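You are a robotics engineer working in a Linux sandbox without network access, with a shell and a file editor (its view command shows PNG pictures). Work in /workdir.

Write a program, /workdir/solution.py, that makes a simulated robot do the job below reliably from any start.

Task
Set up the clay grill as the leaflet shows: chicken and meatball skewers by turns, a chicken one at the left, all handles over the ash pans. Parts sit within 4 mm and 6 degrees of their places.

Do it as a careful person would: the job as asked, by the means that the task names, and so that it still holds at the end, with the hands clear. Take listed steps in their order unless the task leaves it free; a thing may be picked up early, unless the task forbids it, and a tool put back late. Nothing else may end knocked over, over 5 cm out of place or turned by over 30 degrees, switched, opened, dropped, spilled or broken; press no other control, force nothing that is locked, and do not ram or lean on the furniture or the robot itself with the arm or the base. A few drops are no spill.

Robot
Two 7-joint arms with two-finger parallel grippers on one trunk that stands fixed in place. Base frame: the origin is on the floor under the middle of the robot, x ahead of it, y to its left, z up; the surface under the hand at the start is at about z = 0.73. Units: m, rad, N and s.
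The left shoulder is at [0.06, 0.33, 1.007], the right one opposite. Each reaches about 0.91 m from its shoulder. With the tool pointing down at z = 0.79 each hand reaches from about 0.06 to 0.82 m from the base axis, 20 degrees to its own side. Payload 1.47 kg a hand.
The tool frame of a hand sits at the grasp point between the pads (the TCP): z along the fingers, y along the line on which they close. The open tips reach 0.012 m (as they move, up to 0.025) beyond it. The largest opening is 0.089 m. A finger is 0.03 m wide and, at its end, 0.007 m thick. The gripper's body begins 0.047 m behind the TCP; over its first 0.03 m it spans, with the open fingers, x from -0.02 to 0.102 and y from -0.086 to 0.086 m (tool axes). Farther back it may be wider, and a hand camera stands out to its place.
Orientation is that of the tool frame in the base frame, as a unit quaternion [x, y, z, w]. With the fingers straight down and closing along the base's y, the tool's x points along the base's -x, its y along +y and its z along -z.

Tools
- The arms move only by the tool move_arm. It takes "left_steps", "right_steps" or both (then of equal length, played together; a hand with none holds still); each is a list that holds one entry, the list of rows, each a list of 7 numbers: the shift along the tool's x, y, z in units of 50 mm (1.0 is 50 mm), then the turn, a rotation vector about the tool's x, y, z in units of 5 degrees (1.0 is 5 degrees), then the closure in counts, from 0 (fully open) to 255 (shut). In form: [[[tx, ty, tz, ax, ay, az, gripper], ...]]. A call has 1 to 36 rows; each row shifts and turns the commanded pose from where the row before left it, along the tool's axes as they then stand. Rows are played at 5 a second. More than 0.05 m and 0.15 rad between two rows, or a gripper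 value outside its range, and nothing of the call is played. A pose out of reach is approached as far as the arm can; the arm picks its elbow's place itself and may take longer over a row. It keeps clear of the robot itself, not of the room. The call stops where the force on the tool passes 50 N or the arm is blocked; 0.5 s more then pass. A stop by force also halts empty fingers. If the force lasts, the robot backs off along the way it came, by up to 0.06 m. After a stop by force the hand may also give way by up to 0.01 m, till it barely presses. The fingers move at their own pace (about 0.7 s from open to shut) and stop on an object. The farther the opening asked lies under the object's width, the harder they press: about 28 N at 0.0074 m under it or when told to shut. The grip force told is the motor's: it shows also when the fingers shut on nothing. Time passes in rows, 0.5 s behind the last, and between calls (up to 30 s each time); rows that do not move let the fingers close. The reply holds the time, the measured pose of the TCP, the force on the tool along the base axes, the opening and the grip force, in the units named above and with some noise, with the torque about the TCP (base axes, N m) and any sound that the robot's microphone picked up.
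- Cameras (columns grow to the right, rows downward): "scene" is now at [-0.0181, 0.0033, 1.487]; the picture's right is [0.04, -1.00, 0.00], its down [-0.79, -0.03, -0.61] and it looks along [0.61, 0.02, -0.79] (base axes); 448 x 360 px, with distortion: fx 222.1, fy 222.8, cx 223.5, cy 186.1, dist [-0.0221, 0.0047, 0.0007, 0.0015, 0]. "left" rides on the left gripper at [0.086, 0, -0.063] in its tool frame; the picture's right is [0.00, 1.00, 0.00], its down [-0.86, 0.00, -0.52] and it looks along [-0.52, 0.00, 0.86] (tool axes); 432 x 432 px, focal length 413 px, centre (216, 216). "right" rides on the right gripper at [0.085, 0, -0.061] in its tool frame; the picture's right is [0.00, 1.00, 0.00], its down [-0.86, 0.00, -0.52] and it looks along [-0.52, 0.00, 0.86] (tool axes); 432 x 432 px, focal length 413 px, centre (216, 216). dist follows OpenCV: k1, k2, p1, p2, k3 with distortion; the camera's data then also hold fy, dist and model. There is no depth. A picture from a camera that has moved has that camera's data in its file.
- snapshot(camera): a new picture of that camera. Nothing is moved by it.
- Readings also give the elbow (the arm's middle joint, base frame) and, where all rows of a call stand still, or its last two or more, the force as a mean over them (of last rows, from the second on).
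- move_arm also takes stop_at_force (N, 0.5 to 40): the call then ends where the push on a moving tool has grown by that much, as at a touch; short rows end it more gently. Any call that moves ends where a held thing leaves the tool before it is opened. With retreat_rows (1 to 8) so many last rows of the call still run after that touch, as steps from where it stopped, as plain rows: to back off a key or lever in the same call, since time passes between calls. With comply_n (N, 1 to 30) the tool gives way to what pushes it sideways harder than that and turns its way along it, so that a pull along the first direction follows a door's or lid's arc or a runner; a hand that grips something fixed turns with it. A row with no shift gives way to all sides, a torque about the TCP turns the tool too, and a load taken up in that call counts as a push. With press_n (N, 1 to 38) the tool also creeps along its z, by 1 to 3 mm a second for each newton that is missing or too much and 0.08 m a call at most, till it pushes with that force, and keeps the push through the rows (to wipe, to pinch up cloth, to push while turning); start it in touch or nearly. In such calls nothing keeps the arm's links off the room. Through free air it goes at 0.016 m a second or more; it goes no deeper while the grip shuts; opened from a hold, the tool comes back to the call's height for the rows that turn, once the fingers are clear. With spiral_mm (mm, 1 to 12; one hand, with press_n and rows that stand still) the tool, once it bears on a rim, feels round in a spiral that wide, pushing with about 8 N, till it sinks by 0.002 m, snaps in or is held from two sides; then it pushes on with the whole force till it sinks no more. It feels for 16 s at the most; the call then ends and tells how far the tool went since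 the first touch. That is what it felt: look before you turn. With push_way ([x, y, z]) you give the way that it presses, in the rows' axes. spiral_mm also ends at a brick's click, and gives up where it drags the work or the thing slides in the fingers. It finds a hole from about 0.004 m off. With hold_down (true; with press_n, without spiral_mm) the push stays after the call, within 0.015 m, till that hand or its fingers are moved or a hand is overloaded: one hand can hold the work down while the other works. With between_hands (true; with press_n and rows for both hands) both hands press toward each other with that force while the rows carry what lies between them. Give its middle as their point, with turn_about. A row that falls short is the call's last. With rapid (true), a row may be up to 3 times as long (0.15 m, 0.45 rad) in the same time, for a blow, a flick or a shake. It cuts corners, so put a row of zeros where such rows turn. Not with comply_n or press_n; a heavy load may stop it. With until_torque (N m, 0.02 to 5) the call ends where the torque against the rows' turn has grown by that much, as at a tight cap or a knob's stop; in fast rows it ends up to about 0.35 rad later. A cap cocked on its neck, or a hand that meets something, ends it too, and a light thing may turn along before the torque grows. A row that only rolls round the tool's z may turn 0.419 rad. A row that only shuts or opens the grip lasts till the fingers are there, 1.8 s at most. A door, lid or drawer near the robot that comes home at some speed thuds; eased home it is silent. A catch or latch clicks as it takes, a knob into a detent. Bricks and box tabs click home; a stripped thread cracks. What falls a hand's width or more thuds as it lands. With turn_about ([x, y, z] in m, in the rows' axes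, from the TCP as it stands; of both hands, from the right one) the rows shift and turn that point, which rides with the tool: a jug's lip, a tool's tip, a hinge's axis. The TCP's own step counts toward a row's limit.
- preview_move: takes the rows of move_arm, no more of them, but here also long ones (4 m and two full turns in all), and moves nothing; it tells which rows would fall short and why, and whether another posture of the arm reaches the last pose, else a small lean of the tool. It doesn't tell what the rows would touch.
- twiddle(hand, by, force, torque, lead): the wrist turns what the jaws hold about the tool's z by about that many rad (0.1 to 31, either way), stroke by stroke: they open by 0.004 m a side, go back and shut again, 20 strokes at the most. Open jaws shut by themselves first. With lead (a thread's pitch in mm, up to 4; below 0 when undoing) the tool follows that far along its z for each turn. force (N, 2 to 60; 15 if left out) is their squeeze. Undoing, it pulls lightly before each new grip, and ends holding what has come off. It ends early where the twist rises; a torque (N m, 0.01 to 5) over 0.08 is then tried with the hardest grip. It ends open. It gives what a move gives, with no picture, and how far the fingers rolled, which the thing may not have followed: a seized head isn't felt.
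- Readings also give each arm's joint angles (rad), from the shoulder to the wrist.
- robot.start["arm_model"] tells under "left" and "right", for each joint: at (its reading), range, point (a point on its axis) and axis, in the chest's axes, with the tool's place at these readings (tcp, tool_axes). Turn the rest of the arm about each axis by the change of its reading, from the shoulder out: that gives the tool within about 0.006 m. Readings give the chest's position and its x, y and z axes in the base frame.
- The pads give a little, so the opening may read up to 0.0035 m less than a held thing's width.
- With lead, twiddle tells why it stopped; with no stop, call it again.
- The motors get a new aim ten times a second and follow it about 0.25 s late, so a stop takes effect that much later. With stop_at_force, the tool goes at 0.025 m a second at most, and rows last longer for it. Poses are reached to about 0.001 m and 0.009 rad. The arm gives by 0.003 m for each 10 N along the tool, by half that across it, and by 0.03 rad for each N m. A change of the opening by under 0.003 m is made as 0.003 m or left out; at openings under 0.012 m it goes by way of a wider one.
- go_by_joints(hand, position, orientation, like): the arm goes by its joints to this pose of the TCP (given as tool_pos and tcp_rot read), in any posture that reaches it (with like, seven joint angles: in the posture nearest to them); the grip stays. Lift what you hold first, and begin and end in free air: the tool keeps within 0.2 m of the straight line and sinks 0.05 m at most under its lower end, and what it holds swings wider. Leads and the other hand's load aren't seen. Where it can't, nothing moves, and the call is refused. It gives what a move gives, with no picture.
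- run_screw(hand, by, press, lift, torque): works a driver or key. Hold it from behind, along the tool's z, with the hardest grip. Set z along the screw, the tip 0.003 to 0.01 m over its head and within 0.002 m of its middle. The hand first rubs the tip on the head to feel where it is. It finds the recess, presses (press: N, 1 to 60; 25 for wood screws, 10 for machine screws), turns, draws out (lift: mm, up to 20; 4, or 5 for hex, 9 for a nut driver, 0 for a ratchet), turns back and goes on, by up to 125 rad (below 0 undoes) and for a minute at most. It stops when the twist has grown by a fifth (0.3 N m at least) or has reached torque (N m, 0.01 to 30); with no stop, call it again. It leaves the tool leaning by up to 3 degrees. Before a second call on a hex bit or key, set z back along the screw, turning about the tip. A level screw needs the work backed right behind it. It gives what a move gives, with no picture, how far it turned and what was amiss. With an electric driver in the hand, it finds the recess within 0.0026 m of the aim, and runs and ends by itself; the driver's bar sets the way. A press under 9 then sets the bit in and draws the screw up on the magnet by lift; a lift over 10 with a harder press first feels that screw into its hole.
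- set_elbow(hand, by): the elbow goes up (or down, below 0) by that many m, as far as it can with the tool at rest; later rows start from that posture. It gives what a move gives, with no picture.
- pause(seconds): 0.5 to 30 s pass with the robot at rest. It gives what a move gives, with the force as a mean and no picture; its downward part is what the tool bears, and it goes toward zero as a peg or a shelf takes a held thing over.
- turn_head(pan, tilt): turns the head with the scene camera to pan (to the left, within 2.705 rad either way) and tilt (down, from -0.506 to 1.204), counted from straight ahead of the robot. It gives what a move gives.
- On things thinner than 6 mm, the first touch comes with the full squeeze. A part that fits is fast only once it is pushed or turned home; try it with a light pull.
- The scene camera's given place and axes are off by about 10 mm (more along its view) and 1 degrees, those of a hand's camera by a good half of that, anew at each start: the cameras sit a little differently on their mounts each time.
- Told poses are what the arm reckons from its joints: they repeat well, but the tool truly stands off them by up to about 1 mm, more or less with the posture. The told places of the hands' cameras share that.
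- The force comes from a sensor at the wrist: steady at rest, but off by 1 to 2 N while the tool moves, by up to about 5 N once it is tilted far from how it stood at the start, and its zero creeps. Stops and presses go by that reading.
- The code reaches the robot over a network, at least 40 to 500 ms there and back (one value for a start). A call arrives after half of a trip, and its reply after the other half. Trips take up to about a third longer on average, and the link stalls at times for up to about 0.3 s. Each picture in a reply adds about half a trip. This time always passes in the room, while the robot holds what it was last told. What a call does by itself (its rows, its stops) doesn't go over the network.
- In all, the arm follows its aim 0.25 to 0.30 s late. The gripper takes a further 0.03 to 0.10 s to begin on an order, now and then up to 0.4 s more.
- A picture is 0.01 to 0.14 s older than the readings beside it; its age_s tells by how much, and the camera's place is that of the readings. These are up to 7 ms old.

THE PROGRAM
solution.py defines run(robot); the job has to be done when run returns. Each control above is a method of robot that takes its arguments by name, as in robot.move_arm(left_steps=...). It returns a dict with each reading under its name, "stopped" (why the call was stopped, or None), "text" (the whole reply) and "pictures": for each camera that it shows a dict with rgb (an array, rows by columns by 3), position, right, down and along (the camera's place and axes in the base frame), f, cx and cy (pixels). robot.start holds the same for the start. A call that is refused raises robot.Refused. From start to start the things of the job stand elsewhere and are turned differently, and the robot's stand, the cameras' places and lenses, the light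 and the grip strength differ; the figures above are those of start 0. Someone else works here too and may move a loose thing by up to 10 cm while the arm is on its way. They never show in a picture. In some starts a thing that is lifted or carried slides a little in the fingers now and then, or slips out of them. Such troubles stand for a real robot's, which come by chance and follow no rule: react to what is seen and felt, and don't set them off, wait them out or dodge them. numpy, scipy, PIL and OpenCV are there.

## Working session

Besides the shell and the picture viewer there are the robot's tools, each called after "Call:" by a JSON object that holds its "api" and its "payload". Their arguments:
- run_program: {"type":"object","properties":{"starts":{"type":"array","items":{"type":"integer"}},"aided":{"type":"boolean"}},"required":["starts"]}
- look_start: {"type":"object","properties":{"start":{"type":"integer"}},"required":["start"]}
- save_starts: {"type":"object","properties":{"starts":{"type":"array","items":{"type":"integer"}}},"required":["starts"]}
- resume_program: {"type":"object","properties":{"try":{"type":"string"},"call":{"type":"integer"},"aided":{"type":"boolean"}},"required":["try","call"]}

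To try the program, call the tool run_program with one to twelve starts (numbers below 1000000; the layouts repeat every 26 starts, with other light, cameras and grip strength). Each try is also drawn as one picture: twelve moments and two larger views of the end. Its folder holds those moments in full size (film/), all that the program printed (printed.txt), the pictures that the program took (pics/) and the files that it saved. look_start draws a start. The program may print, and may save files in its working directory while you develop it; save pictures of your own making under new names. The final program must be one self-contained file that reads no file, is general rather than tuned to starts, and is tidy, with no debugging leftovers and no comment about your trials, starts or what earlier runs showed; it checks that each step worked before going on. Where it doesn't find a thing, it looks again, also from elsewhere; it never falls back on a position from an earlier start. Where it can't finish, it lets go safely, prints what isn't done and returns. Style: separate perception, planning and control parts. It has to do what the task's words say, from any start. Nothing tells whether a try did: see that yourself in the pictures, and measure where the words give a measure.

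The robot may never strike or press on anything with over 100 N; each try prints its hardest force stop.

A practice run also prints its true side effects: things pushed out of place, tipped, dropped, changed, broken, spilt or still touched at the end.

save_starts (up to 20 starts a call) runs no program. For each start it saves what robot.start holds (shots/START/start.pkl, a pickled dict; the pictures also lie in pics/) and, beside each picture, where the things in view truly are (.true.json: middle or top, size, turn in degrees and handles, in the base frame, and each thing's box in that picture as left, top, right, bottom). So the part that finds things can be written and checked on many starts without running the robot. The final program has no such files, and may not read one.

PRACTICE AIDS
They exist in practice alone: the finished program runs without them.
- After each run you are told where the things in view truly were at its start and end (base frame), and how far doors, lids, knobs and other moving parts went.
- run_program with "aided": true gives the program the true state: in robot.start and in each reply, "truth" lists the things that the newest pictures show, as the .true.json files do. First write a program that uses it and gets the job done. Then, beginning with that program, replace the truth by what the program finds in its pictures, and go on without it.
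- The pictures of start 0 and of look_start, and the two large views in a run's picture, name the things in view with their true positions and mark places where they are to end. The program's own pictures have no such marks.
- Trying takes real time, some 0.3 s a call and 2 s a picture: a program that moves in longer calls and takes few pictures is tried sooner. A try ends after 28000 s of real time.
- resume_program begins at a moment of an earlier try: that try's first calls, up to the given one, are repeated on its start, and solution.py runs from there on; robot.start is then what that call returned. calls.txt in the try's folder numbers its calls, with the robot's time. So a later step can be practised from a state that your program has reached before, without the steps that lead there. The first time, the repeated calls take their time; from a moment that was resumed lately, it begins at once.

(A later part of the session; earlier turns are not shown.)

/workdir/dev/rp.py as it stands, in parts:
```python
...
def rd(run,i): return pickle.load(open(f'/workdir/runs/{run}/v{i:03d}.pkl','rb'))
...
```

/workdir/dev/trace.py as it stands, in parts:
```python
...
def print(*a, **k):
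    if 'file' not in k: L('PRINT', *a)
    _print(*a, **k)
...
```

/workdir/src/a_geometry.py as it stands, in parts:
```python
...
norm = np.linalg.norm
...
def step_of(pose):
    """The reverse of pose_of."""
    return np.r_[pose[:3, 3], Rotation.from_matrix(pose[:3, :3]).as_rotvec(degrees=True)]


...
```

```bash
cd /workdir; cat src/e_control.py src/f_job.py
```

```text
# ------------------------------------------------------------------------------------------------
# Control
# ------------------------------------------------------------------------------------------------

ROWS_PER_CALL = 36
REST_JOINTS = [0.2, -0.4, -0.4, 2.2, -0.15, 1.3, -0.25]


class Trouble(Exception):
    """A step went wrong and can be tried anew."""


class GiveUp(Exception):
    """The job cannot be finished."""


def eased(length):
    """Shares of a way that is so many full rows long, starting and ending gently."""
    count = int(np.ceil(length)) + 2
    speed = np.minimum(np.minimum(np.arange(count), np.arange(count)[::-1]) + 0.5, 2)
    return np.cumsum(speed) / speed.sum()


class Arm:
    """One arm with its hand and camera. aim is the commanded pose, pose the measured one."""

    def __init__(self, robot, side, things):
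        self.robot, self.side = robot, side
        self.sign = 1 if side == "left" else -1
        start = robot.start
        self._read(start)
        self.aim, self.asked = self.pose, self.opening
        self.camera = Camera(start["pictures"][side], self.pose)
        shoulder = np.array(start["arm_model"][side]["point"][0]) @ start["chest axes"] + start["chest position"]
        self.planner = Planner(shoulder * 1000, things)
        self.rest = shift(380, self.sign * 420, 1040) @ POINT_DOWN
        self.load = self.load_pose = self.load_width = None

    def _read(self, reply):
        self.pose = shift(*np.array(reply[f"{self.side}_tool_pos"]) * 1000)
        self.pose[:3, :3] = Rotation.from_quat(reply[f"{self.side}_tcp_rot"]).as_matrix()
        self.opening = reply[f"{self.side}_gripper_width"] * 1000
        self.force = np.array(reply[f"{self.side}_ft_force"])
        self.joints = np.array(reply[f"{self.side}_joint angles"])

    def play(self, poses, **options):
        """Moves through the poses, one a row; returns why the arm stopped early, or None."""
        closure = float(np.clip(255 * (1 - self.asked / FULL_OPENING), 0, 255))
        for first in range(0, len(poses), ROWS_PER_CALL):
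            rows = []
            for pose in poses[first:first + ROWS_PER_CALL]:
                rows.append([*map(float, step_of(inv(self.aim) @ pose) / [50, 50, 50, 5, 5, 5]), closure])
                self.aim = pose
            reply = self.robot.move_arm(**{f"{self.side}_steps": [rows]}, **options)
            self._read(reply)
            if reply["stopped"]:
                self.aim = self.pose
            if self.load and self.opening < self.load_width - 7:
                self.load.pose, self.load = self.pose @ self.load_pose, None
                raise Trouble("it slipped out of the fingers")
            if reply["stopped"]:
                return reply["stopped"]
        return None

    def glide(self, corners, pace=1.0):
        """Moves through free air, straight from corner to corner."""
        calls, last = [[]], self.aim
        for corner in corners:
            length = way_length(last, corner, 42 * pace, 6.5 * pace)
            if length > 0.002:
                poses = self.planner.line(last, corner, eased(length)) if length > 0.35 else [corner]
                if calls[-1] and len(calls[-1]) + len(poses) > ROWS_PER_CALL:
                    calls.append([])
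                calls[-1] += poses
                last = corner
        for poses in calls:
            stop = self.play(poses)
            if stop:
                raise Trouble(f"the arm was stopped: {stop}")
        self.aim = between(self.aim, self.pose, 0.6)

    def travel(self, goal):
        opening = self.load_width if self.load else max(self.opening, self.asked)
        self.glide(self.planner.route(self.aim, goal, opening, self.load, self.load_pose), 0.8 if self.load else 1.0)

    def feel(self, corners, force):
        """Moves slowly from corner to corner, the last stretch most gently; true if it met that force.

        No row is shorter than 2.4 mm: the arm leaves out steps of less than a millimetre a tick.
        """
        poses, last = [], self.aim
        for corner in corners:
            if corner is corners[-1]:
                count = max(1, int(way_length(last, corner, 2.4, 1.0)))
            else:
                count = int(np.ceil(way_length(last, corner, 5.0, 2.5)))
            poses += [between(last, corner, (i + 1) / count) for i in range(count)]
            last = corner
        return self.play(poses, stop_at_force=force) is not None

    def grip(self, opening):
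        self.asked = opening
        self.play([self.aim])

    def look(self):
        self._read(self.robot.pause(seconds=0.5))
        picture = self.robot.snapshot(camera=self.side)["pictures"][self.side]
        view = View(picture, self.camera, self.pose[:3, 3], self.opening)
        self.pose = view.tool
        self.aim = between(self.aim, self.pose, 0.8)
        return view

    def take_rest_posture(self):
        """Turns the wrist so that the camera is on the far side, where the joints have most room."""
        self._read(self.robot.go_by_joints(hand=self.side, position=(self.rest[:3, 3] / 1000).tolist(),
                                           orientation=[1, 0, 0, 0], like=REST_JOINTS))
        self.aim = self.pose

    def park(self):
        if way_length(self.aim, self.rest, 10, 3) > 1:
            self.asked = FULL_OPENING
            self.travel(self.rest)
            if np.abs(self.joints - REST_JOINTS).max() > 0.5:
                self.take_rest_posture()


# ------------------------------------------------------------------------------------------------
# The job
# ------------------------------------------------------------------------------------------------

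FIXTURES = ((LEAFLET, 1), (BOARD, 2), (CARTON, 1))
PARTS = ((PAN, 2), (GRATE, 2), (COAL, 6), (RAIL, 2), (CHICKEN, 3), (MEATBALLS, 3))
SURVEY_SPOTS = (((500, 420), (800, 420), (790, 130), (500, 130)),
                ((420, 540), (660, 560), (850, 520), (840, 280), (650, 280), (640, 20), (420, 20), (420, 280)))
SURVEY_HEIGHT = 420.0
CAMERA_PLUMB = 31.0
GOOD_MATCH = 0.5
LOOK_HEIGHT = 45.0
OVERSHOOT = 0.7
FLAT_PLAY = (3, 3, 0, 0, 0, 2)
SEAT_PLAY = {PAN: (4, 0.7, 0, 0, 0, 0.3), GRATE: FLAT_PLAY, COAL: FLAT_PLAY, RAIL: (1, 1.5, 3, 1.2, 0, 0.3),
             CHICKEN: FLAT_PLAY, MEATBALLS: FLAT_PLAY}


class Job:
    def __init__(self, robot):
        self.things = []
        self.arms = [Arm(robot, side, self.things) for side in ("left", "right")]
        self.arm = None
        self.grill = None
        self.survey_views = []
        self.pending = leaflet_steps()

    # ---- looking round

    def call(self, arm):
        """Makes that arm the working one; the other goes out of the way."""
        if arm is not self.arm:
            if self.arm:
                self.arm.park()
            self.arm = arm

    def look_at(self, point, distances, stances):
        arm = self.arm
        tool = arm.planner.viewpoint(arm.camera, np.array(point), distances, stances, max(arm.asked, arm.opening))
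        if tool is None:
            return None
        arm.travel(tool)
        return arm.look()

    def sweep(self, arm, spots):
        self.call(arm)
        arm.asked = FULL_OPENING
        views = [self.look_at([x, y, TABLE_Z], (SURVEY_HEIGHT, SURVEY_HEIGHT + 50), [(0, -CAMERA_PLUMB, 0), (0, -45, 0)])
                 for x, y in spots]
        return [view for view in views if view]

    def survey(self, spots):
        for arm in self.arms:
            self.survey_views += self.sweep(arm, [(x, arm.sign * y) for x, y in spots])

    def take_stock(self):
        for arm in self.arms:
            arm.take_rest_posture()
        for spots in SURVEY_SPOTS:
            self.survey(spots)
            if not self.grill:
                self.set_up_cameras()
            if self.grill:
                self.find_things(self.survey_views)
                if not self.missing():
                    return
        raise GiveUp(f"cannot find a {self.missing()[0].name if self.grill else GRILL.name}")

    def count(self, shape):
        return sum(thing.shape is shape for thing in self.things)

    def set_up_cameras(self):
        """Finds the grill and the tall things near it, and learns from it where the cameras truly sit."""
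        grills = find(GRILL, self.survey_views, 1, [])
        if not grills:
            return
        self.grill = grills[0]
        self.things.append(self.grill)
        self.things += find(LEAFLET, self.survey_views, 1, self.things)
        for arm in self.arms[::-1]:
            self.call(arm)
            point = carry(self.grill.pose, UP * 100)
            views = []
            for distance in (240, 280):
                poses = [(distance + 60, (0, -40, 0)), (distance, arm.planner.leaning(point, 15, 80)),
                         (distance, arm.planner.leaning(point, 12, 0)), (distance, arm.planner.leaning(point, 15, -80))]
                views += filter(None, (self.look_at(point, (d, d + 30), [stance]) for d, stance in poses))
                fit = calibrate(arm.camera, views, self.grill.pose)
                if fit and fit.match > GOOD_MATCH:
                    self.grill.pose = fit.pose
                    break
            else:
                raise GiveUp(f"the {arm.side} camera does not make out the grill")
        del self.things[1:]

    def missing(self):
        return [shape for shape, count in PARTS if self.count(shape) < count]

    def find_things(self, views):
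        for shape, count in FIXTURES + PARTS:
            for level in self.levels(shape):
                if self.count(shape) < count:
                    self.things += find(shape, views, count - self.count(shape), self.things, level)

    @staticmethod
    def levels(shape):
        board = TABLE_Z + BOARD.solid.high[2]
        return (board, TABLE_Z) if shape in SKEWERS else (TABLE_Z, board)

    def around(self, thing, radius=350):
        return [t for t in self.things if t is not thing and norm(t.middle - thing.middle) < radius]

    def move_grill(self, pose):
        change = pose @ inv(self.grill.pose)
        for thing in self.things:
            if thing.seated or thing is self.grill:
                thing.pose = change @ thing.pose

    def inspect(self):
        """Looks at the whole grill and takes its place anew, as this arm reckons it."""
        self.arm.asked = FULL_OPENING
        for spread in ((2, 2, 0, 0, 0, 0.4), (40, 40, 0, 0, 0, 8)):
            stances = [stance_of(self.grill.pose @ turn(y=-tilt) @ POINT_DOWN)[3:] for tilt in (48, 40)]
            view = self.look_at(carry(self.grill.pose, np.array([-22, 0, 100])), (330, 370), stances)
            if view:
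                fit = locate(GRILL, self.grill.pose, [view], spread, [t for t in self.things if t.seated])
                if fit.match > GOOD_MATCH:
                    self.move_grill(fit.pose)
                    return view
        raise GiveUp("the grill is not where it was")

    def forget_moved(self, views):
        """Drops the loose things whose places the views show to be empty."""
        for thing in list(self.things):
            if not thing.seated and thing.shape not in (GRILL, LEAFLET, CARTON):
                fit = locate(thing.shape, thing.pose, views, (1, 1, 0, 0, 0, 0.5), self.around(thing))
                if fit.points > 0.3 * len(thing.shape.points) and fit.match < 0.3:
                    self.things.remove(thing)

    def seek(self, near):
        """Looks for the parts that are not where they were thought to be, first round that point."""
        arm = min(self.arms, key=lambda a: norm(a.planner.shoulder - near) - 150 * (a is self.arm))
        searches = [(arm, [(min(near[0], 820), near[1])])]
        for spots in SURVEY_SPOTS:
            searches += [(a, [(x, a.sign * y) for x, y in spots]) for a in sorted(self.arms, key=lambda a: a is not arm)]
        views = []
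        for looker, spots in searches:
            views += self.sweep(looker, spots)
            if views:
                self.forget_moved(views)
                self.find_things(views)
                if not self.missing():
                    return
        raise GiveUp(f"a {self.missing()[0].name} is lost")

    # ---- handling

    def plan(self, part, seat):
        """The arm and the transfer that bring the part to its seat, or else nearer to it."""
        planners = [arm.planner for arm in self.arms]
        seat = seat.moved(self.grill.pose)
        for direct in (True, False):
            options = [(arm, arm.planner.transfer(part, seat) if direct else arm.planner.staging(part, seat, planners))
                       for arm in self.arms]
            options = [(arm, transfer, direct) for arm, transfer in options if transfer]
            if options:
                return min(options, key=lambda option: option[1].cost - 0.7 * (option[0] is self.arm))
        raise GiveUp(f"no way to take hold of a {part.shape.name}")

    def pick(self, part, pickup, lift):
        """Takes hold of the part and lifts it; false if it lies so far off that the grasp needs a new plan."""
        arm = self.arm
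        arm.asked = pickup.opening
        arm.travel(shift(z=LOOK_HEIGHT) @ part.pose @ pickup.approach)
        fit = locate(part.shape, part.pose, [arm.look()], (4, 4, 0, 0, 0, 2), self.around(part))
        if fit.match < GOOD_MATCH:
            raise Trouble("it is not where it was")
        error = way_length(part.pose @ pickup.approach, fit.pose @ pickup.approach, 3, 2)
        part.pose = fit.pose
        if error > 1:
            return False
        tool = part.pose @ pickup.approach
        arm.glide([shift(z=32) @ tool])
        arm.feel([shift(z=5) @ tool, tool], 5)
        if way_length(arm.pose, tool, 2.5, 2) > 1:
            arm.glide([shift(z=LOOK_HEIGHT) @ tool])
            raise Trouble("the fingers met something on the way down")
        error = step_of(inv(tool) @ arm.pose) * [1, 0, 1, 0, 1, 0]
        arm.grip(0)
        if not -5.5 < arm.opening - pickup.width < pickup.opening - pickup.width - 5:
            arm.grip(pickup.opening)
            arm.glide([shift(z=LOOK_HEIGHT) @ tool])
            raise Trouble("the fingers did not get hold of it")
        arm.load, arm.load_pose, arm.load_width = part, inv(pickup.hold @ pose_of(error)), arm.opening
        arm.glide([shift(*lift) @ arm.aim], 0.3)
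        return True

    def look_in_hand(self, part):
        """Finds how the part lies in the fingers; returns the view."""
        arm = self.arm
        view = arm.look()
        for spread in ((1.5, 0.5, 1.5, 0.3, 2, 0.3), (8, 0.5, 8, 0.3, 12, 0.3)):
            fit = locate(part.shape, view.tool @ arm.load_pose, [view], spread, frame=view.tool @ shift(z=15))
            if fit.match > GOOD_MATCH:
                arm.load_pose = inv(view.tool) @ fit.pose
                break
        part.pose = view.tool @ arm.load_pose
        return view

    def aim_at_grill(self, view, part, goal):
        """The goal, with the grill's place taken from the same view as the held part's."""
        blinds = [part] + [thing for thing in self.things if thing.seated]
        fit = locate(GRILL, self.grill.pose, [view], (1.2, 1.2, 0, 0, 0, 0.15), blinds)
        if fit.match < GOOD_MATCH:
            return goal
        return goal.moved(fit.pose @ inv(self.grill.pose))

    def put(self, part, goal, on_grill):
        arm = self.arm
        for _ in range(3):
            arm.travel(goal.way[0] @ inv(arm.load_pose))
            view = self.look_in_hand(part)
            aimed = self.aim_at_grill(view, part, goal) if on_grill else goal
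            *way, home = (pose @ inv(arm.load_pose) for pose in aimed.way)
            out = goal.way_out / norm(goal.way_out)
            arm.glide([way[1]], 0.5)
            arm.feel([*way[2:], shift(*-OVERSHOOT * out) @ home], goal.push)
            if (arm.pose - home)[:3, 3] @ out < goal.slack:
                break
            arm.glide([shift(*out * ((way[0] - arm.pose)[:3, 3] @ out)) @ arm.aim], 0.4)
        else:
            raise Trouble("it does not go in")
        part.pose = arm.pose @ arm.load_pose
        opening, arm.load = max(arm.load_width, arm.opening) + RELEASE_PLAY + 1, None
        arm.grip(opening)
        arm.glide([shift(*out * min(norm(goal.way_out), 62)) @ arm.aim], 0.4)

    def sits(self, part, seat, view):
        """Whether the view shows the part in that seat. The part's pose is taken from the view."""
        goal = min((self.grill.pose @ seat.pose @ same for same in part.shape.alike), key=lambda p: norm(p - part.pose))
        middle = shift(*part.shape.middle)
        for spread in (SEAT_PLAY[part.shape], (6, 6, 6, 6, 6, 6)):
            fit = locate(part.shape, goal, [view], spread, self.around(part))
            off = step_of(inv(goal @ middle) @ fit.pose @ middle)
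            REPORT(part, fit, off)
            if fit.match > GOOD_MATCH:
                part.pose = fit.pose
                return norm(off[:3]) < 3 and norm(off[3:]) < 4
        raise Trouble("it is not to be seen in its place")

    def choose(self, seat):
        """The loose part for that seat: one that lies at it, else the outermost one on its side."""
        loose = [thing for thing in self.things if thing.shape is seat.shape and not thing.seated]
        place = carry(self.grill.pose @ seat.pose, seat.shape.middle)
        side = np.sign(seat.pose[1, 3]) if seat.shape not in SKEWERS else 0

        def merit(thing):
            aside = thing.middle[1] - self.grill.middle[1]
            return (side * aside if side else abs(aside)) + 1000 * self.on_grill(thing) - 0.01 * norm(thing.middle - place)

        return max(loose, key=merit)

    def on_grill(self, thing):
        x, y, z = carry(inv(self.grill.pose), thing.middle)
        return z > 30 and abs(x) < 130 and abs(y) < 155

    def set_down(self):
        """Puts what the hand holds on a free spot of the table."""
        arm = self.arm
        self.put(arm.load, arm.planner.free_spot(arm.load, arm.load_pose, arm.load_width), False)

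    def install(self, seat):
        part = None
        for _ in range(12):
            try:
                part = part or self.choose(seat)
                arm, transfer, direct = self.plan(part, seat)
                self.call(arm)
                lift = seat.moved(self.grill.pose).way_out if self.on_grill(part) else UP * LOOK_HEIGHT
                if self.pick(part, transfer.pickup, lift):
                    self.put(part, transfer.goal, direct)
                    if direct and self.sits(part, seat, self.inspect()):
                        part.seated = True
                        return
            except Trouble as trouble:
                print(f"{seat.name}: {trouble}")
                if self.arm.load:
                    self.set_down()
                else:
                    self.things.remove(part)
                    self.seek(part.middle)
                    part = None
        raise GiveUp(f"the {seat.name} does not go into its place")

    def run(self):
        try:
            self.take_stock()
            while self.pending:
                self.install(self.pending[0])
                self.pending.pop(0)
        except GiveUp as reason:
            print(f"Stopped: {reason}. Not done: {', '.join(seat.name for seat in self.pending)}.")
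        self.arm.park()


def REPORT(*a):
    pass


def run(robot):
    Job(robot).run()
```

```bash
cd /workdir; cat dev/trace.py dev/ls.py dev/rp.py dev/build.py; ls runs dev
```

```text
# ---- practice-only tracing
import os, time, pickle, traceback, functools, json
np.set_printoptions(linewidth=220, formatter={'float': lambda x: f'{x:.1f}'})
START = int(os.getcwd().split('start')[-1].split('_')[0]) if 'start' in os.getcwd() else -1
_log = open('log.txt', 'w', buffering=1)
S = dict(t=0.0, n=0, v=0, truth=None, views={}, wall=time.time())
def L(*a): print(f"[{S['n']:3d} {S['t']:6.1f}]", *a, file=_log)
class Spy:
    def __init__(s, r): s._r = r; s.start = r.start; s.Refused = r.Refused
    def __getattr__(s, name):
        f = getattr(s._r, name)
        def g(**k):
            r = f(**k); S['n'] += 1; S['t'] = r.get('time', S['t'])
            if r.get('truth'): S['truth'] = r['truth']
            if name == 'snapshot': S['pic'] = r['pictures'][k['camera']]
            elif name == 'move_arm':
                a = 'left' if 'left_steps' in k else 'right'; rows = k[a + '_steps'][0]
                o = {q: v for q, v in k.items() if 'steps' not in q}
                L(f"    mv {a[0]} n={len(rows)} {' '.join(f'{q[:4]}{v}' for q, v in o.items())} p={np.array(r[a+'_tool_pos'])*1e3} F={r[a+'_ft_force']} M={r[a+'_moment']} w={r[a+'_gripper_width']*1e3:.1f}/{r[a+'_grasp_force']}", ('STOP ' + r['stopped'].replace('the force on the tool changed by as much as was asked', 'touch')[8:]) if r['stopped'] else '',
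                  *[l for l in r['text'].split('\n') if l and not l.startswith(('left_', 'right_', 'time', 'chest', 'head', 'left joints', 'right joints', 'stopped in row'))])
            elif name != 'pause': L('   ', name, r['stopped'] or '')
            return r
        return g
def wrap(owner, name, after=None, before=None):
    f = owner[name] if isinstance(owner, dict) else getattr(owner, name)
    @functools.wraps(f)
    def g(*a, **k):
        if before: before(*a, **k)
        t = time.process_time(); r = f(*a, **k); S['dt'] = time.process_time() - t
        if after: after(r, *a, **k)
        return r
    owner.__setitem__(name, g) if isinstance(owner, dict) else setattr(owner, name, g)
def _look(v, arm):
    S['v'] += 1; v.id = S['v']
    p = dict(S['pic']); rgb = p.pop('rgb')
    cv2.imwrite(f'v{v.id:03d}.png', np.ascontiguousarray(rgb[:, :, ::-1]))
    pickle.dump(dict(pic=p, side=arm.side, mount=arm.camera.mount, error=arm.camera.error, pos=arm.pose[:3, 3], opening=arm.opening, truth=S['truth'],
                     things=[(t.shape.name, t.pose, t.seated) for t in arm.planner.things], fits=[]), open(f'v{v.id:03d}.pkl', 'wb'))
    L(f'  view {v.id} {arm.side[0]}', stance_of(v.tool), 'aimerr', (arm.pose - arm.aim)[:3, 3], 'J', *(f'{j:.2f}' for j in arm.joints))
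wrap(Arm, 'look', _look)
def _loc(fit, shape, guess, views, spread, others=(), frame=None):
    if len(views) == 1 and hasattr(views[0], 'id') and S.get('on') and not S.get('seek'):
        fr = guess @ shift(*shape.middle) if frame is None else frame
        L(f'  fit {shape.name} v{views[0].id} match={fit.match:.2f}/{fit.points} step={step_of(inv(fr) @ fit.pose @ inv(guess) @ fr)} at={step_of(fit.pose)}')
        f = f'v{views[0].id:03d}.pkl'; d = pickle.load(open(f, 'rb'))
        d['fits'].append(dict(shape=shape.name, guess=guess, pose=fit.pose, spread=spread, frame=frame, others=[(t.shape.name, t.pose) for t in others])); pickle.dump(d, open(f, 'wb'))
wrap(globals(), 'locate', _loc)
wrap(globals(), 'calibrate', lambda fit, cam, *a: L('calibrated', step_of(cam.error), fit and (step_of(fit.pose), fit.match)))
def _stock(r, job):
    S['on'] = True
    for t in job.things: L('  thing', t.shape.name, step_of(t.pose))
    pickle.dump([(t.shape.name, t.pose) for t in job.things], open('world.pkl', 'wb'))
wrap(Job, 'take_stock', _stock)
wrap(Job, 'install', before=lambda job, seat, *a: L('INSTALL', seat.name, f"wall {time.time()-S['wall']:.0f}"))
wrap(Job, 'plan', lambda r, job, part, *a: L('  plan', f"{S['dt']:.1f}s", step_of(part.pose), r and (r[0].side, 'direct' if r[2] else 'stage', f'cost {r[1].cost:.1f} w {r[1].pickup.width} open {r[1].pickup.opening:.0f}', stance_of(part.pose @ r[1].pickup.approach), stance_of(r[1].goal.pose @ r[1].pickup.hold))))
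wrap(Job, 'pick', before=lambda job, part, p, *a: L('  PICK', stance_of(part.pose @ p.approach)))
wrap(Job, 'put', before=lambda job, part, g, *a: L('  PUT', step_of(g.pose)))
wrap(Job, 'seek', before=lambda job, near, *a: L('  SEEK', near, [m.name for m in job.missing()]))
wrap(Arm, 'feel', lambda r, arm, c, *a: L('      felt', 'TOUCH' if r else '', (arm.pose - c[-1])[:3, 3], step_of(arm.pose @ inv(c[-1]))[3:], 'F', arm.force))
wrap(Planner, 'route', lambda r, *a: S['dt'] > 1.5 and L(f"  route {S['dt']:.1f}s"))
def REPORT(part, fit, off): L('  CHECK', part.shape.name, f'{fit.match:.2f}', off)
_print = print
def print(*a, **k):
    if 'file' not in k: L('PRINT', *a)
    _print(*a, **k)
_run = run
def run(robot):
    try: _run(Spy(robot))
    except Exception:
        L(traceback.format_exc()); _print(traceback.format_exc()[-700:])
    _print(f"sim {S['t']:.0f}s calls {S['n']} views {S['v']} wall {time.time()-S['wall']:.0f}s")

def _seek0(job, *a): S['seek'] = True; S['had'] = list(job.things)
def _seek1(r, job, *a):
    S['seek'] = False
    L('  FOUND', [(t.shape.name, step_of(t.pose)) for t in job.things if t not in S['had']], 'dropped', [t.shape.name for t in S['had'] if t not in job.things])
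wrap(Job, 'seek', _seek1, _seek0)
import sys,re
# compact per-part summary of a traced run
for run in sys.argv[1:]:
    print('==',run); line=''
    for l in open(f'/workdir/runs/{run}/log.txt'):
        n=l[1:4].strip(); t=l[12:].strip().replace('-0.0','0').replace('0.0','0')
        if t.startswith('INSTALL'): print(line); line=f'#{n} '+re.sub(r' wall.*','',t[8:]).replace('charcoal stick','coal').replace(' skewer in notch','')
        elif not line: continue
        elif t.startswith('plan'): m=re.search(r"'(\w)\w+', '(\w+)', 'cost (\S+) w (\S+)",t); line+=f' | {m[1]} {m[2][0]} c{m[3]} w{m[4]}' if m else ' | noplan'
        elif t.startswith('fit'):
            m=re.search(r'fit (\S+).* v(\d+) match=(\S+) step=\[(.*?)\]',t); s=[float(x) for x in m[4].split()]
            line+=f' {"G" if m[1]=="grill" else "v"+m[2]}:{m[3].split("/")[0][1:] if m[3][0]!="1" else 1}'+(f'({m[4]})' if max(map(abs,s))>1.5 else '')
        elif t.startswith('felt'):
            m=re.search(r'felt (\w*) \[(.*?)\]',t)
            if m[1] or max(abs(float(x)) for x in m[2].split())>1.3: line+=f' {"T" if m[1] else "f"}[{m[2]}]'
        elif t.startswith('FOUND'): line+=' '+t.replace('array','')[:120]
        elif t.startswith('PRINT'): line+=' !!'+t[6:60]
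        elif 'STOP' in t and 'touch' not in t: line+=' STOP'+t.split('STOP')[1][:60]
        elif t.startswith('Traceback'): line+=' TRACEBACK'
    print(line)
# helpers for traced runs
from ds import *
import glob
SH={s.name:s for s in (GRILL,PAN,GRATE,COAL,RAIL,LEAFLET,CARTON,BOARD,MEATBALLS,CHICKEN)}
def rd(run,i): return pickle.load(open(f'/workdir/runs/{run}/v{i:03d}.pkl','rb'))
def cams_of(run):
    cams={}
    for f in sorted(glob.glob(f'/workdir/runs/{run}/v*.pkl'))[:45]:
        d=pickle.load(open(f,'rb')); c=Camera.__new__(Camera); c.mount,c.error,c.calibrated=d['mount'],d['error'],True; cams[d['side']]=c
    return cams
def view(run,i,cams=None):
    d=rd(run,i); p=d['pic']; p['rgb']=cv2.imread(f'/workdir/runs/{run}/v{i:03d}.png')[:,:,::-1].copy()
    if cams: c=cams[d['side']]
    else:
        c=Camera.__new__(Camera); c.mount,c.error,c.calibrated=d['mount'],d['error'],True
    v=View(p,c,d['pos'],d['opening']); v.d=d; v.id=i
    return v
def things(d): return [Thing(SH[t[0]],*t[1:]) for t in d]
def label(m,s):
    cv2.putText(m,s,(4,16),cv2.FONT_HERSHEY_SIMPLEX,0.55,(0,255,255),1,cv2.LINE_AA); return m
def sheet(ims,cols,out='/tmp/m.png'):
    while len(ims)%cols: ims.append(np.zeros_like(ims[0]))
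    cv2.imwrite(out,np.vstack([np.hstack(ims[i:i+cols]) for i in range(0,len(ims),cols)]))
if __name__=='__main__':
    import sys
    run,cols,scale=sys.argv[1],int(sys.argv[2]),float(sys.argv[3]); ims=[]
    for i in map(int,sys.argv[4:]):
        v=view(run,i); f=v.d['fits']
        last={}
        for q in f: last[q['shape']]=q
        m=None
        for q in last.values():
            if m is not None: v.image_keep=v.image
            mm=draw(v,[(SH[q['shape']],q['pose'])],scale,things(q['others']))
            if m is None: m=mm; base=draw(v,[],scale)
            else: ch=(mm!=base).any(2); m[ch]=mm[ch]
        if m is None: m=draw(v,[],scale)
        ims.append(label(m,f'v{i} '+' '.join(k[:7] for k in last)))
    sheet(ims,cols)
import sys,glob
src=''.join(open(f).read() for f in sorted(glob.glob('/workdir/src/[a-z]_*.py'))).rstrip()+'\n'
open('/workdir/dev/sol.py','w').write(src)
if len(sys.argv)>1:
    extra=''.join('\n\n'+open('/workdir/dev/'+a).read() for a in sys.argv[1:] if a!='final')
    open('/workdir/solution.py','w').write(src+extra)
dev:
build.py
cal0.pkl
col.py
crop.py
ds.py
ls.py
m1.py
m2.py
m3.py
m4.py
m5.py
m6.py
meas.py
mont.py
probe_base.py
rp.py
sol.py
t1.py
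t2.py
t3.py
t4.py
t5.py
t6.py
t7.py
t8.py
t9.py
trace.py
world0.pkl
world1.pkl
world10.pkl
world3.pkl
world5.pkl
world6.pkl
world8.pkl
x1.py
x2.py

runs:
002_start1
003_start0
004_start0
005_start0
006_start0
006_start1
006_start10
006_start3
006_start5
006_start6
006_start8
007_start0
007_start1
008_start0
008_start1
009_start0
009_start1
010_start0
010_start1
011_start0
011_start1
011_start2
011_start3
012_start4
012_start5
012_start6
012_start7
012_start8
012_start9
```

```bash
cd /workdir; python3 dev/ls.py 012_start9 | cut -c1-600 | tail -8; cd dev; python3 rp.py 012_start9 4 0.85 53 54 55 56; ls ../runs/012_start9 | grep -v '^v0' 
```

```text
#107 left fire grate | l d c0.7 w45 v26:.81 v27:.84 G:.96 G:.87 v28:.88
#125 coal 1 | l d c3.4 w51.5 v29:.89 v30:.70 G:.92 T[-0.1 0.4 2.3] G:.95 v31:.95
#143 coal 2 | l d c3.3 w51.5 v32:1 v33:.99 G:.94 G:.94 v34:.93
#160 coal 3 | l d c3.2 w51.5 v35:.93 v36:.81 G:.89 f[0.4 -0.2 1.6] G:.93 v37:.96
#177 coal 4 | r d c3.3 w51.5 v38:.95 STOP in row 6 (right hand): the held thing left the tool; the co !!charcoal stick 4: it slipped out of the fingers FOUND [('charcoal stick', ([741.7, -232.2, 730, 0, 0, 19.9]))] dropped [] | r d c3.2 w51.5 v40:.94 v41:.92 G:.70 f[0.5 0.1 2.3] G:.91 v42:.92
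#206 coal 5 | r s c1.5 w33 v43:.96 v44:.98 T[-0.3 0.1 1.5] | r d c3.3 w51.5 v45:.98 v46:.96 G:.75 T[0.1 -0.2 2.4] G:.93 v47:.92
#240 coal 6 | r s c2.7 w33 v48:.90 v49:.50 v49:.48(-4.2 -0.4 4.6 -0.1 0.4 0) f[0.6 0 1.9] | r d c2.9 w51.5 v50:.99(-0.1 -2.1 0 0 0 0.4) v51:.98 G:.82 f[-0.3 0.9 2.2] G:.92 v52:.97
#274 rear rail | l d c1.8 w12 v53:.76(-5.7 -7.2 0 0 0 -0.7) | l d c1.8 w12 v54:.68 v55:.42(-2.4 0.3 0.5 0 2.5 0.2) v55:.48(-2.2 0.4 7.3 0 10.3 0.1) G:.86 f[0 -0.1 1.4] G:.90 v56:.40(-2.9 -1.8 -4.7 0.6 0 -0.2) v56:.76(-2.1 -13.7 -15.7 8.3 -1.2 -1.5) !!Stopped: no way to take hold of a skewer rail. Not don
calls.txt
film
film.png
log.txt
pics
printed.txt
solution.py
world.pkl
```

View /tmp/m.png

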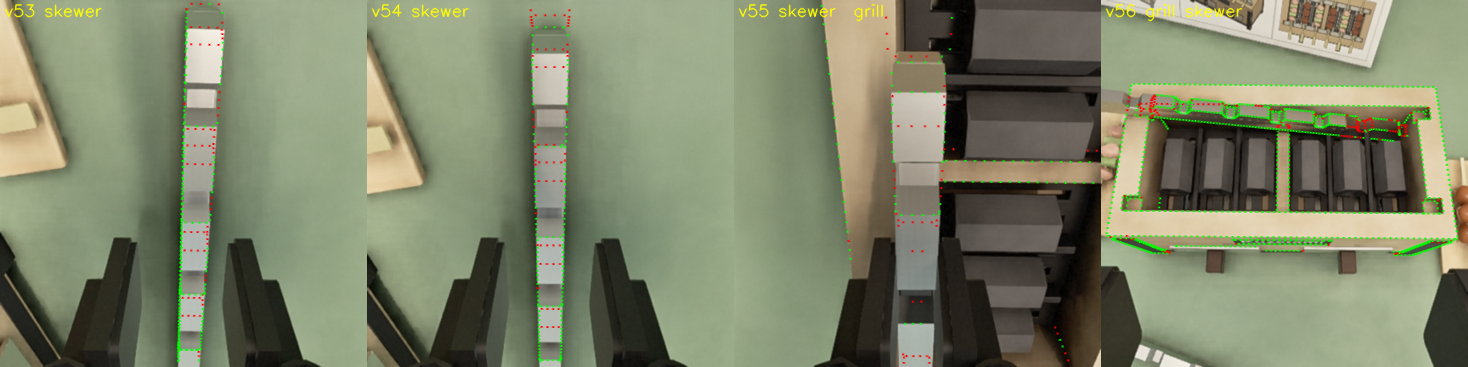

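```bash
cd /workdir/dev; python3 - <<'E'
from rp import *
for i in list(range(1,57)):
    d=rd('012_start9',i)
    t=d['truth']
    if t:
        r=[x for x in t if 'rail' in x.get('name','')]
        if r and (i<14 or i>48): print(i,[(x['name'][-8:],x.get('middle',x.get('top')),x.get('turn')) for x in r])
print(rd('012_start9',53)['truth'][0])
print([ (t[0],step_of(t[1]).round(1)) for t in rd('012_start9',53)['things'] if 'rail' in t[0]])
E
grep -n "skewer rail" ../runs/012_start9/log.txt | head -5 | cut -c1-200
```

```text
1 [('wer rail', None, None), ('wer rail', None, None)]
2 [('wer rail', None, None), ('wer rail', None, None)]
3 [('wer rail', None, None), ('wer rail', None, None)]
4 [('wer rail', None, None), ('wer rail', None, None)]
5 [('wer rail', None, None), ('wer rail', None, None)]
6 [('wer rail', None, None), ('wer rail', None, None)]
7 [('wer rail', None, None), ('wer rail', None, None)]
8 [('wer rail', None, None), ('wer rail', None, None)]
9 [('wer rail', None, None), ('wer rail', None, None)]
10 [('wer rail', None, None), ('wer rail', None, None)]
11 [('wer rail', None, None), ('wer rail', None, None)]
12 [('wer rail', None, None), ('wer rail', None, None)]
13 [('wer rail', None, None), ('wer rail', None, None)]
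49 [('wer rail', None, None), ('wer rail', None, None)]
50 [('wer rail', None, None), ('wer rail', None, None)]
51 [('wer rail', None, None), ('wer rail', None, None)]
52 [('wer rail', None, None), ('wer rail', None, None)]
53 [('wer rail', None, None), ('wer rail', None, None)]
54 [('wer rail', None, None), ('wer rail', None, None)]
55 [('wer rail', None, None), ('wer rail', None, None)]
56 [('wer rail', None, None), ('wer rail', None, None)]
{'name': 'clay grill', 'centre': [0.612, 0.045, 0.787], 'size': [0.302, 0.152, 0.115], 'yaw': -81.0, 'tilt': 0, 'foot_top_z': [0.73, 0.845]}
[('skewer rail', array([ 464.2, -137.2,  730. ,    0. ,    0. ,   -4.8])), ('skewer rail', array([417. , 165.9, 730. ,   0. ,   0. ,  -9.9]))]
56:[ 54   90.4]   thing skewer rail [464.2 -137.2 730.0 0.0 0.0 -4.8]
57:[ 54   90.4]   thing skewer rail [417.0 165.9 730.0 0.0 0.0 -9.9]
396:[278  531.1]   fit skewer rail v53 match=0.76/280 step=[-5.7 -7.2 0.0 0.0 0.0 -0.7] at=[457.9 -143.9 730.0 0.0 0.0 -5.5]
401:[281  533.8]   fit skewer rail v54 match=0.68/204 step=[0.0 -0.5 -0.0 0.0 0.0 0.1] at=[457.9 -144.4 730.0 0.0 0.0 -5.4]
410:[288  545.6]   fit skewer rail v55 match=0.42/79 step=[-2.4 0.3 0.5 -0.0 2.5 0.2] at=[657.1 52.8 862.4 -2.6 -0.5 8.6]
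```

```bash
cd /workdir/dev; python3 - <<'E'
from rp import *
for i in [1,13,49,52,53,54,55,56]:
    d=rd('012_start9',i)
    t=d['truth']
    r=[x for x in t if 'rail' in x.get('name','')]
    print(i,[(x['centre'],x['yaw'],x['tilt']) for x in r])
d=rd('012_start9',52)
for x in d['truth']: print(x)
E
```

```text
1 [([0.416, 0.165, 0.741], -100.0, 0), ([0.464, -0.137, 0.741], -95.0, 0)]
13 [([0.416, 0.165, 0.741], -100.0, 0), ([0.464, -0.137, 0.741], -95.0, 0)]
49 [([0.416, 0.165, 0.741], -100.0, 0), ([0.464, -0.072, 0.741], -95.0, 0)]
52 [([0.416, 0.165, 0.741], -100.0, 0), ([0.464, -0.072, 0.741], -95.0, 0)]
53 [([0.416, 0.165, 0.741], -100.0, 0), ([0.464, -0.072, 0.741], -95.0, 0)]
54 [([0.416, 0.165, 0.741], -100.0, 0), ([0.464, -0.072, 0.741], -95.0, 0)]
55 [([0.416, 0.165, 0.741], -100.0, 0), ([0.646, 0.123, 0.874], -81.0, 0)]
56 [([0.416, 0.165, 0.741], -100.0, 0), ([0.646, 0.124, 0.844], -82.0, 10)]
{'name': 'clay grill', 'centre': [0.612, 0.045, 0.787], 'size': [0.302, 0.152, 0.115], 'yaw': -81.0, 'tilt': 0, 'foot_top_z': [0.73, 0.845]}
{'name': 'ash pan', 'centre': [0.577, 0.108, 0.777], 'size': [0.09, 0.151, 0.025], 'yaw': -82.0, 'tilt': 0, 'foot_top_z': [0.765, 0.79]}
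{'name': 'fire grate', 'centre': [0.603, 0.111, 0.8], 'size': [0.119, 0.103, 0.02], 'yaw': -81.0, 'tilt': 0, 'foot_top_z': [0.79, 0.81]}
{'name': 'charcoal stick', 'centre': [0.609, 0.07, 0.811], 'size': [0.033, 0.052, 0.029], 'yaw': -81.0, 'tilt': 0, 'foot_top_z': [0.797, 0.826]}
{'name': 'charcoal stick', 'centre': [0.596, 0.151, 0.811], 'size': [0.033, 0.052, 0.029], 'yaw': -81.0, 'tilt': 0, 'foot_top_z': [0.797, 0.826]}
{'name': 'charcoal stick', 'centre': [0.602, 0.111, 0.811], 'size': [0.033, 0.052, 0.029], 'yaw': 98.0, 'tilt': 0, 'foot_top_z': [0.797, 0.826]}
{'name': 'skewer rail', 'centre': [0.416, 0.165, 0.741], 'size': [0.28, 0.012, 0.022], 'yaw': -100.0, 'tilt': 0, 'foot_top_z': [0.73, 0.752]}
{'name': 'ash pan', 'centre': [0.597, -0.025, 0.777], 'size': [0.09, 0.151, 0.025], 'yaw': -81.0, 'tilt': 0, 'foot_top_z': [0.765, 0.79]}
{'name': 'fire grate', 'centre': [0.623, -0.022, 0.8], 'size': [0.119, 0.103, 0.02], 'yaw': -81.0, 'tilt': 0, 'foot_top_z': [0.79, 0.81]}
{'name': 'charcoal stick', 'centre': [0.615, 0.018, 0.811], 'size': [0.033, 0.052, 0.029], 'yaw': 98.0, 'tilt': 0, 'foot_top_z': [0.797, 0.826]}
{'name': 'charcoal stick', 'centre': [0.628, -0.062, 0.811], 'size': [0.033, 0.052, 0.029], 'yaw': 99.0, 'tilt': 0, 'foot_top_z': [0.797, 0.826]}
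{'name': 'charcoal stick', 'centre': [0.622, -0.022, 0.811], 'size': [0.033, 0.052, 0.029], 'yaw': 98.0, 'tilt': 0, 'foot_top_z': [0.797, 0.826]}
{'name': 'skewer rail', 'centre': [0.464, -0.072, 0.741], 'size': [0.28, 0.012, 0.022], 'yaw': -95.0, 'tilt': 0, 'foot_top_z': [0.73, 0.752]}
{'name': 'chicken skewer', 'centre': [0.612, 0.365, 0.748], 'size': [0.024, 0.168, 0.02], 'yaw': -92.0, 'tilt': 0, 'foot_top_z': [0.738, 0.758]}
{'name': 'meatball skewer', 'centre': [0.6, -0.173, 0.748], 'size': [0.024, 0.168, 0.02], 'yaw': -85.0, 'tilt': 0, 'foot_top_z': [0.738, 0.758]}
{'name': 'chicken skewer', 'centre': [0.611, 0.311, 0.748], 'size': [0.024, 0.168, 0.02], 'yaw': -92.0, 'tilt': 0, 'foot_top_z': [0.738, 0.758]}
```

```bash
cd /workdir/dev; cat > mv.py <<'E'
# when did loose things move without being picked (from logged truth)
from rp import *
import sys,os
for run in sys.argv[1:]:
    prev=None; n=len(glob.glob(f'/workdir/runs/{run}/v*.pkl'))
    seen={}
    for i in range(1,n+1):
        d=rd(run,i); t=d['truth'] or []
        for x in t:
            c=np.array(x['centre'])*1e3
            if x['foot_top_z'][0]>0.74: continue
            L=seen.setdefault(x['name'],[])
            if not any(norm(c-p)<4 for p in L):
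                if i>16: print(run,'v',i,x['name'],c,x['yaw'],x['tilt'],'hand',d['pos'].round(0),d['side'][0])
                L.append(c)
E
python3 mv.py 012_start{4,5,6,7,8,9}; sed -n 396,420p ../runs/012_start9/log.txt | grep -E "mv" | cut -c1-150; grep -A25 "INSTALL rear rail" ../runs/012_start8/log.txt | grep mv | cut -c1-150
```

```text
012_start4 v 27 fire grate [929. 308. 740.] -91.0 0 hand [ 770.  403. 1061.] l
012_start4 v 30 fire grate [421. 330. 740.] -95.0 0 hand [418. 330. 809.] l
012_start4 v 41 charcoal stick [720. 481. 744.] -96.0 0 hand [720. 482. 813.] l
012_start5 v 31 charcoal stick [851. 292. 744.] -53.0 0 hand [ 780.  282. 1049.] l
012_start5 v 33 charcoal stick [833. 339. 744.] 114.0 120 hand [ 740.  390. 1049.] l
012_start5 v 36 charcoal stick [721. 480. 744.] 91.0 120 hand [721. 480. 813.] l
012_start5 v 44 charcoal stick [692. 480. 744.] -89.0 0 hand [691. 481. 814.] l
012_start5 v 45 charcoal stick [688. 478. 744.] -88.0 60 hand [ 653.  477. 1049.] l
012_start5 v 58 charcoal stick [ 691. -363.  744.] -88.0 0 hand [ 690. -362.  815.] r
012_start6 v 18 ash pan [568. 515. 742.] -57.0 0 hand [ 536.  527. 1050.] l
012_start6 v 45 charcoal stick [ 720. -390.  744.] -90.0 0 hand [ 720. -390.  813.] r
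012_start7 v 40 charcoal stick [ 720. -359.  744.] -89.0 0 hand [ 720. -359.  813.] r
012_start7 v 45 charcoal stick [ 720. -364.  744.] -90.0 0 hand [ 720. -360.  816.] r
012_start8 v 34 charcoal stick [720. 481. 744.] -85.0 0 hand [720. 481. 814.] l
012_start8 v 45 charcoal stick [ 720. -360.  744.] -85.0 0 hand [ 720. -361.  813.] r
012_start9 v 22 skewer rail [464. -72. 741.] -95.0 0 hand [ 484.   16. 1043.] r
012_start9 v 39 charcoal stick [ 741. -232.  744.] -70.0 0 hand [ 702. -245. 1056.] r
012_start9 v 45 charcoal stick [ 720. -389.  744.] -81.0 0 hand [ 720. -390.  814.] r
[279  532.6]     mv l n=1  p=[458.1 -144.4 812.3] F=[0.1, -0.6, 0.5] M=[0.06, 0.01, 0.01] w=27.6/0.0 
[282  535.0]     mv l n=1  p=[457.7 -143.8 800.0] F=[-0.1, -0.3, 0.1] M=[0.02, -0.03, 0.01] w=27.6/0.1 
[283  537.3]     mv l n=8 stop5 p=[457.9 -144.5 768.1] F=[-0.2, -0.1, 0.2] M=[-0.03, -0.05, 0.02] w=27.6/0.0 
[284  538.4]     mv l n=1  p=[458.0 -144.6 767.7] F=[-0.1, -0.4, 0.4] M=[0.03, -0.04, 0.1] w=12.0/28.0 
[285  540.3]     mv l n=6  p=[457.4 -144.4 812.4] F=[0.0, -0.1, -1.7] M=[-0.12, 0.01, 0.01] w=12.0/28.1 
[286  544.4]     mv l n=16  p=[657.6 51.4 900.5] F=[-0.1, -0.4, -1.6] M=[-0.09, -0.04, 0.02] w=12.0/27.3 
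[289  547.3]     mv l n=3  p=[657.0 36.3 894.2] F=[0.0, -0.5, -1.3] M=[-0.06, -0.02, 0.02] w=12.0/27.7 
[290  550.2]     mv l n=11 stop10 p=[657.6 52.0 873.6] F=[0.8, -0.8, 1.5] M=[0.3, 0.11, -0.01] w=12.0/27.5 
[291  551.3]     mv l n=1  p=[657.2 52.2 872.4] F=[-0.1, -0.7, -0.1] M=[0.07, -0.03, 0.01] w=19.6/0.1 
[292  552.8]     mv l n=4  p=[657.7 52.5 900.3] F=[0.4, -0.4, -0.1] M=[0.04, 0.05, 0.01] w=19.6/0.0 
[293  557.3]     mv l n=18  p=[479.8 24.3 1041.1] F=[-0.4, -0.3, -1.0] M=[0.01, -0.18, 0.01] w=88.7/0.1 
[282  525.9]     mv r n=14  p=[379.2 -420.2 1038.1] F=[-0.6, -0.3, 0.1] M=[0.03, -0.09, -0.01] w=88.9/0.2 
[284  532.4]     mv l n=20  p=[469.6 -127.9 810.0] F=[-0.6, -0.5, -0.8] M=[0.07, -0.07, -0.02] w=27.6/0.0 
[287  534.5]     mv l n=1  p=[469.4 -129.3 799.5] F=[-0.9, -0.1, -0.8] M=[0.01, -0.14, -0.01] w=27.6/0.0 
[288  536.8]     mv l n=8 stop5 p=[469.3 -128.9 767.2] F=[-1.1, -0.4, -0.4] M=[0.05, -0.17, -0.01] w=27.6/0.0 
[289  537.8]     mv l n=1  p=[469.2 -128.9 767.3] F=[-1.6, -0.2, 0.4] M=[0.27, -0.13, 0.01] w=11.9/21.3 
[290  539.6]     mv l n=6  p=[468.9 -129.2 812.2] F=[-0.4, -0.4, -2.2] M=[0.06, -0.06, -0.02] w=11.9/22.3 
[291  543.4]     mv l n=15  p=[649.6 64.6 900.0] F=[-1.1, -0.2, -2.1] M=[0.04, -0.16, -0.01] w=11.9/22.1 
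[294  546.0]     mv l n=3  p=[648.2 48.3 892.4] F=[-1.2, 0.2, -1.8] M=[-0.03, -0.17, 0.0] w=11.9/21.8 
[295  548.9]     mv l n=11 stop10 p=[649.6 64.3 871.9] F=[-0.7, 0.9, 0.8] M=[-0.29, -0.11, 0.01] w=11.9/22.3 
[296  549.9]     mv l n=1  p=[649.2 63.9 870.3] F=[-0.9, -0.1, -0.4] M=[0.01, -0.12, -0.02] w=19.6/0.2 
[297  551.3]     mv l n=4  p=[649.5 64.1 898.6] F=[-1.1, 0.4, -1.0] M=[-0.06, -0.16, -0.02] w=19.6/0.0 
[298  555.6]     mv l n=18  p=[477.9 52.6 1039.5] F=[0.6, -0.8, 0.7] M=[0.07, 0.15, 0.09] w=88.6/0.2 
```

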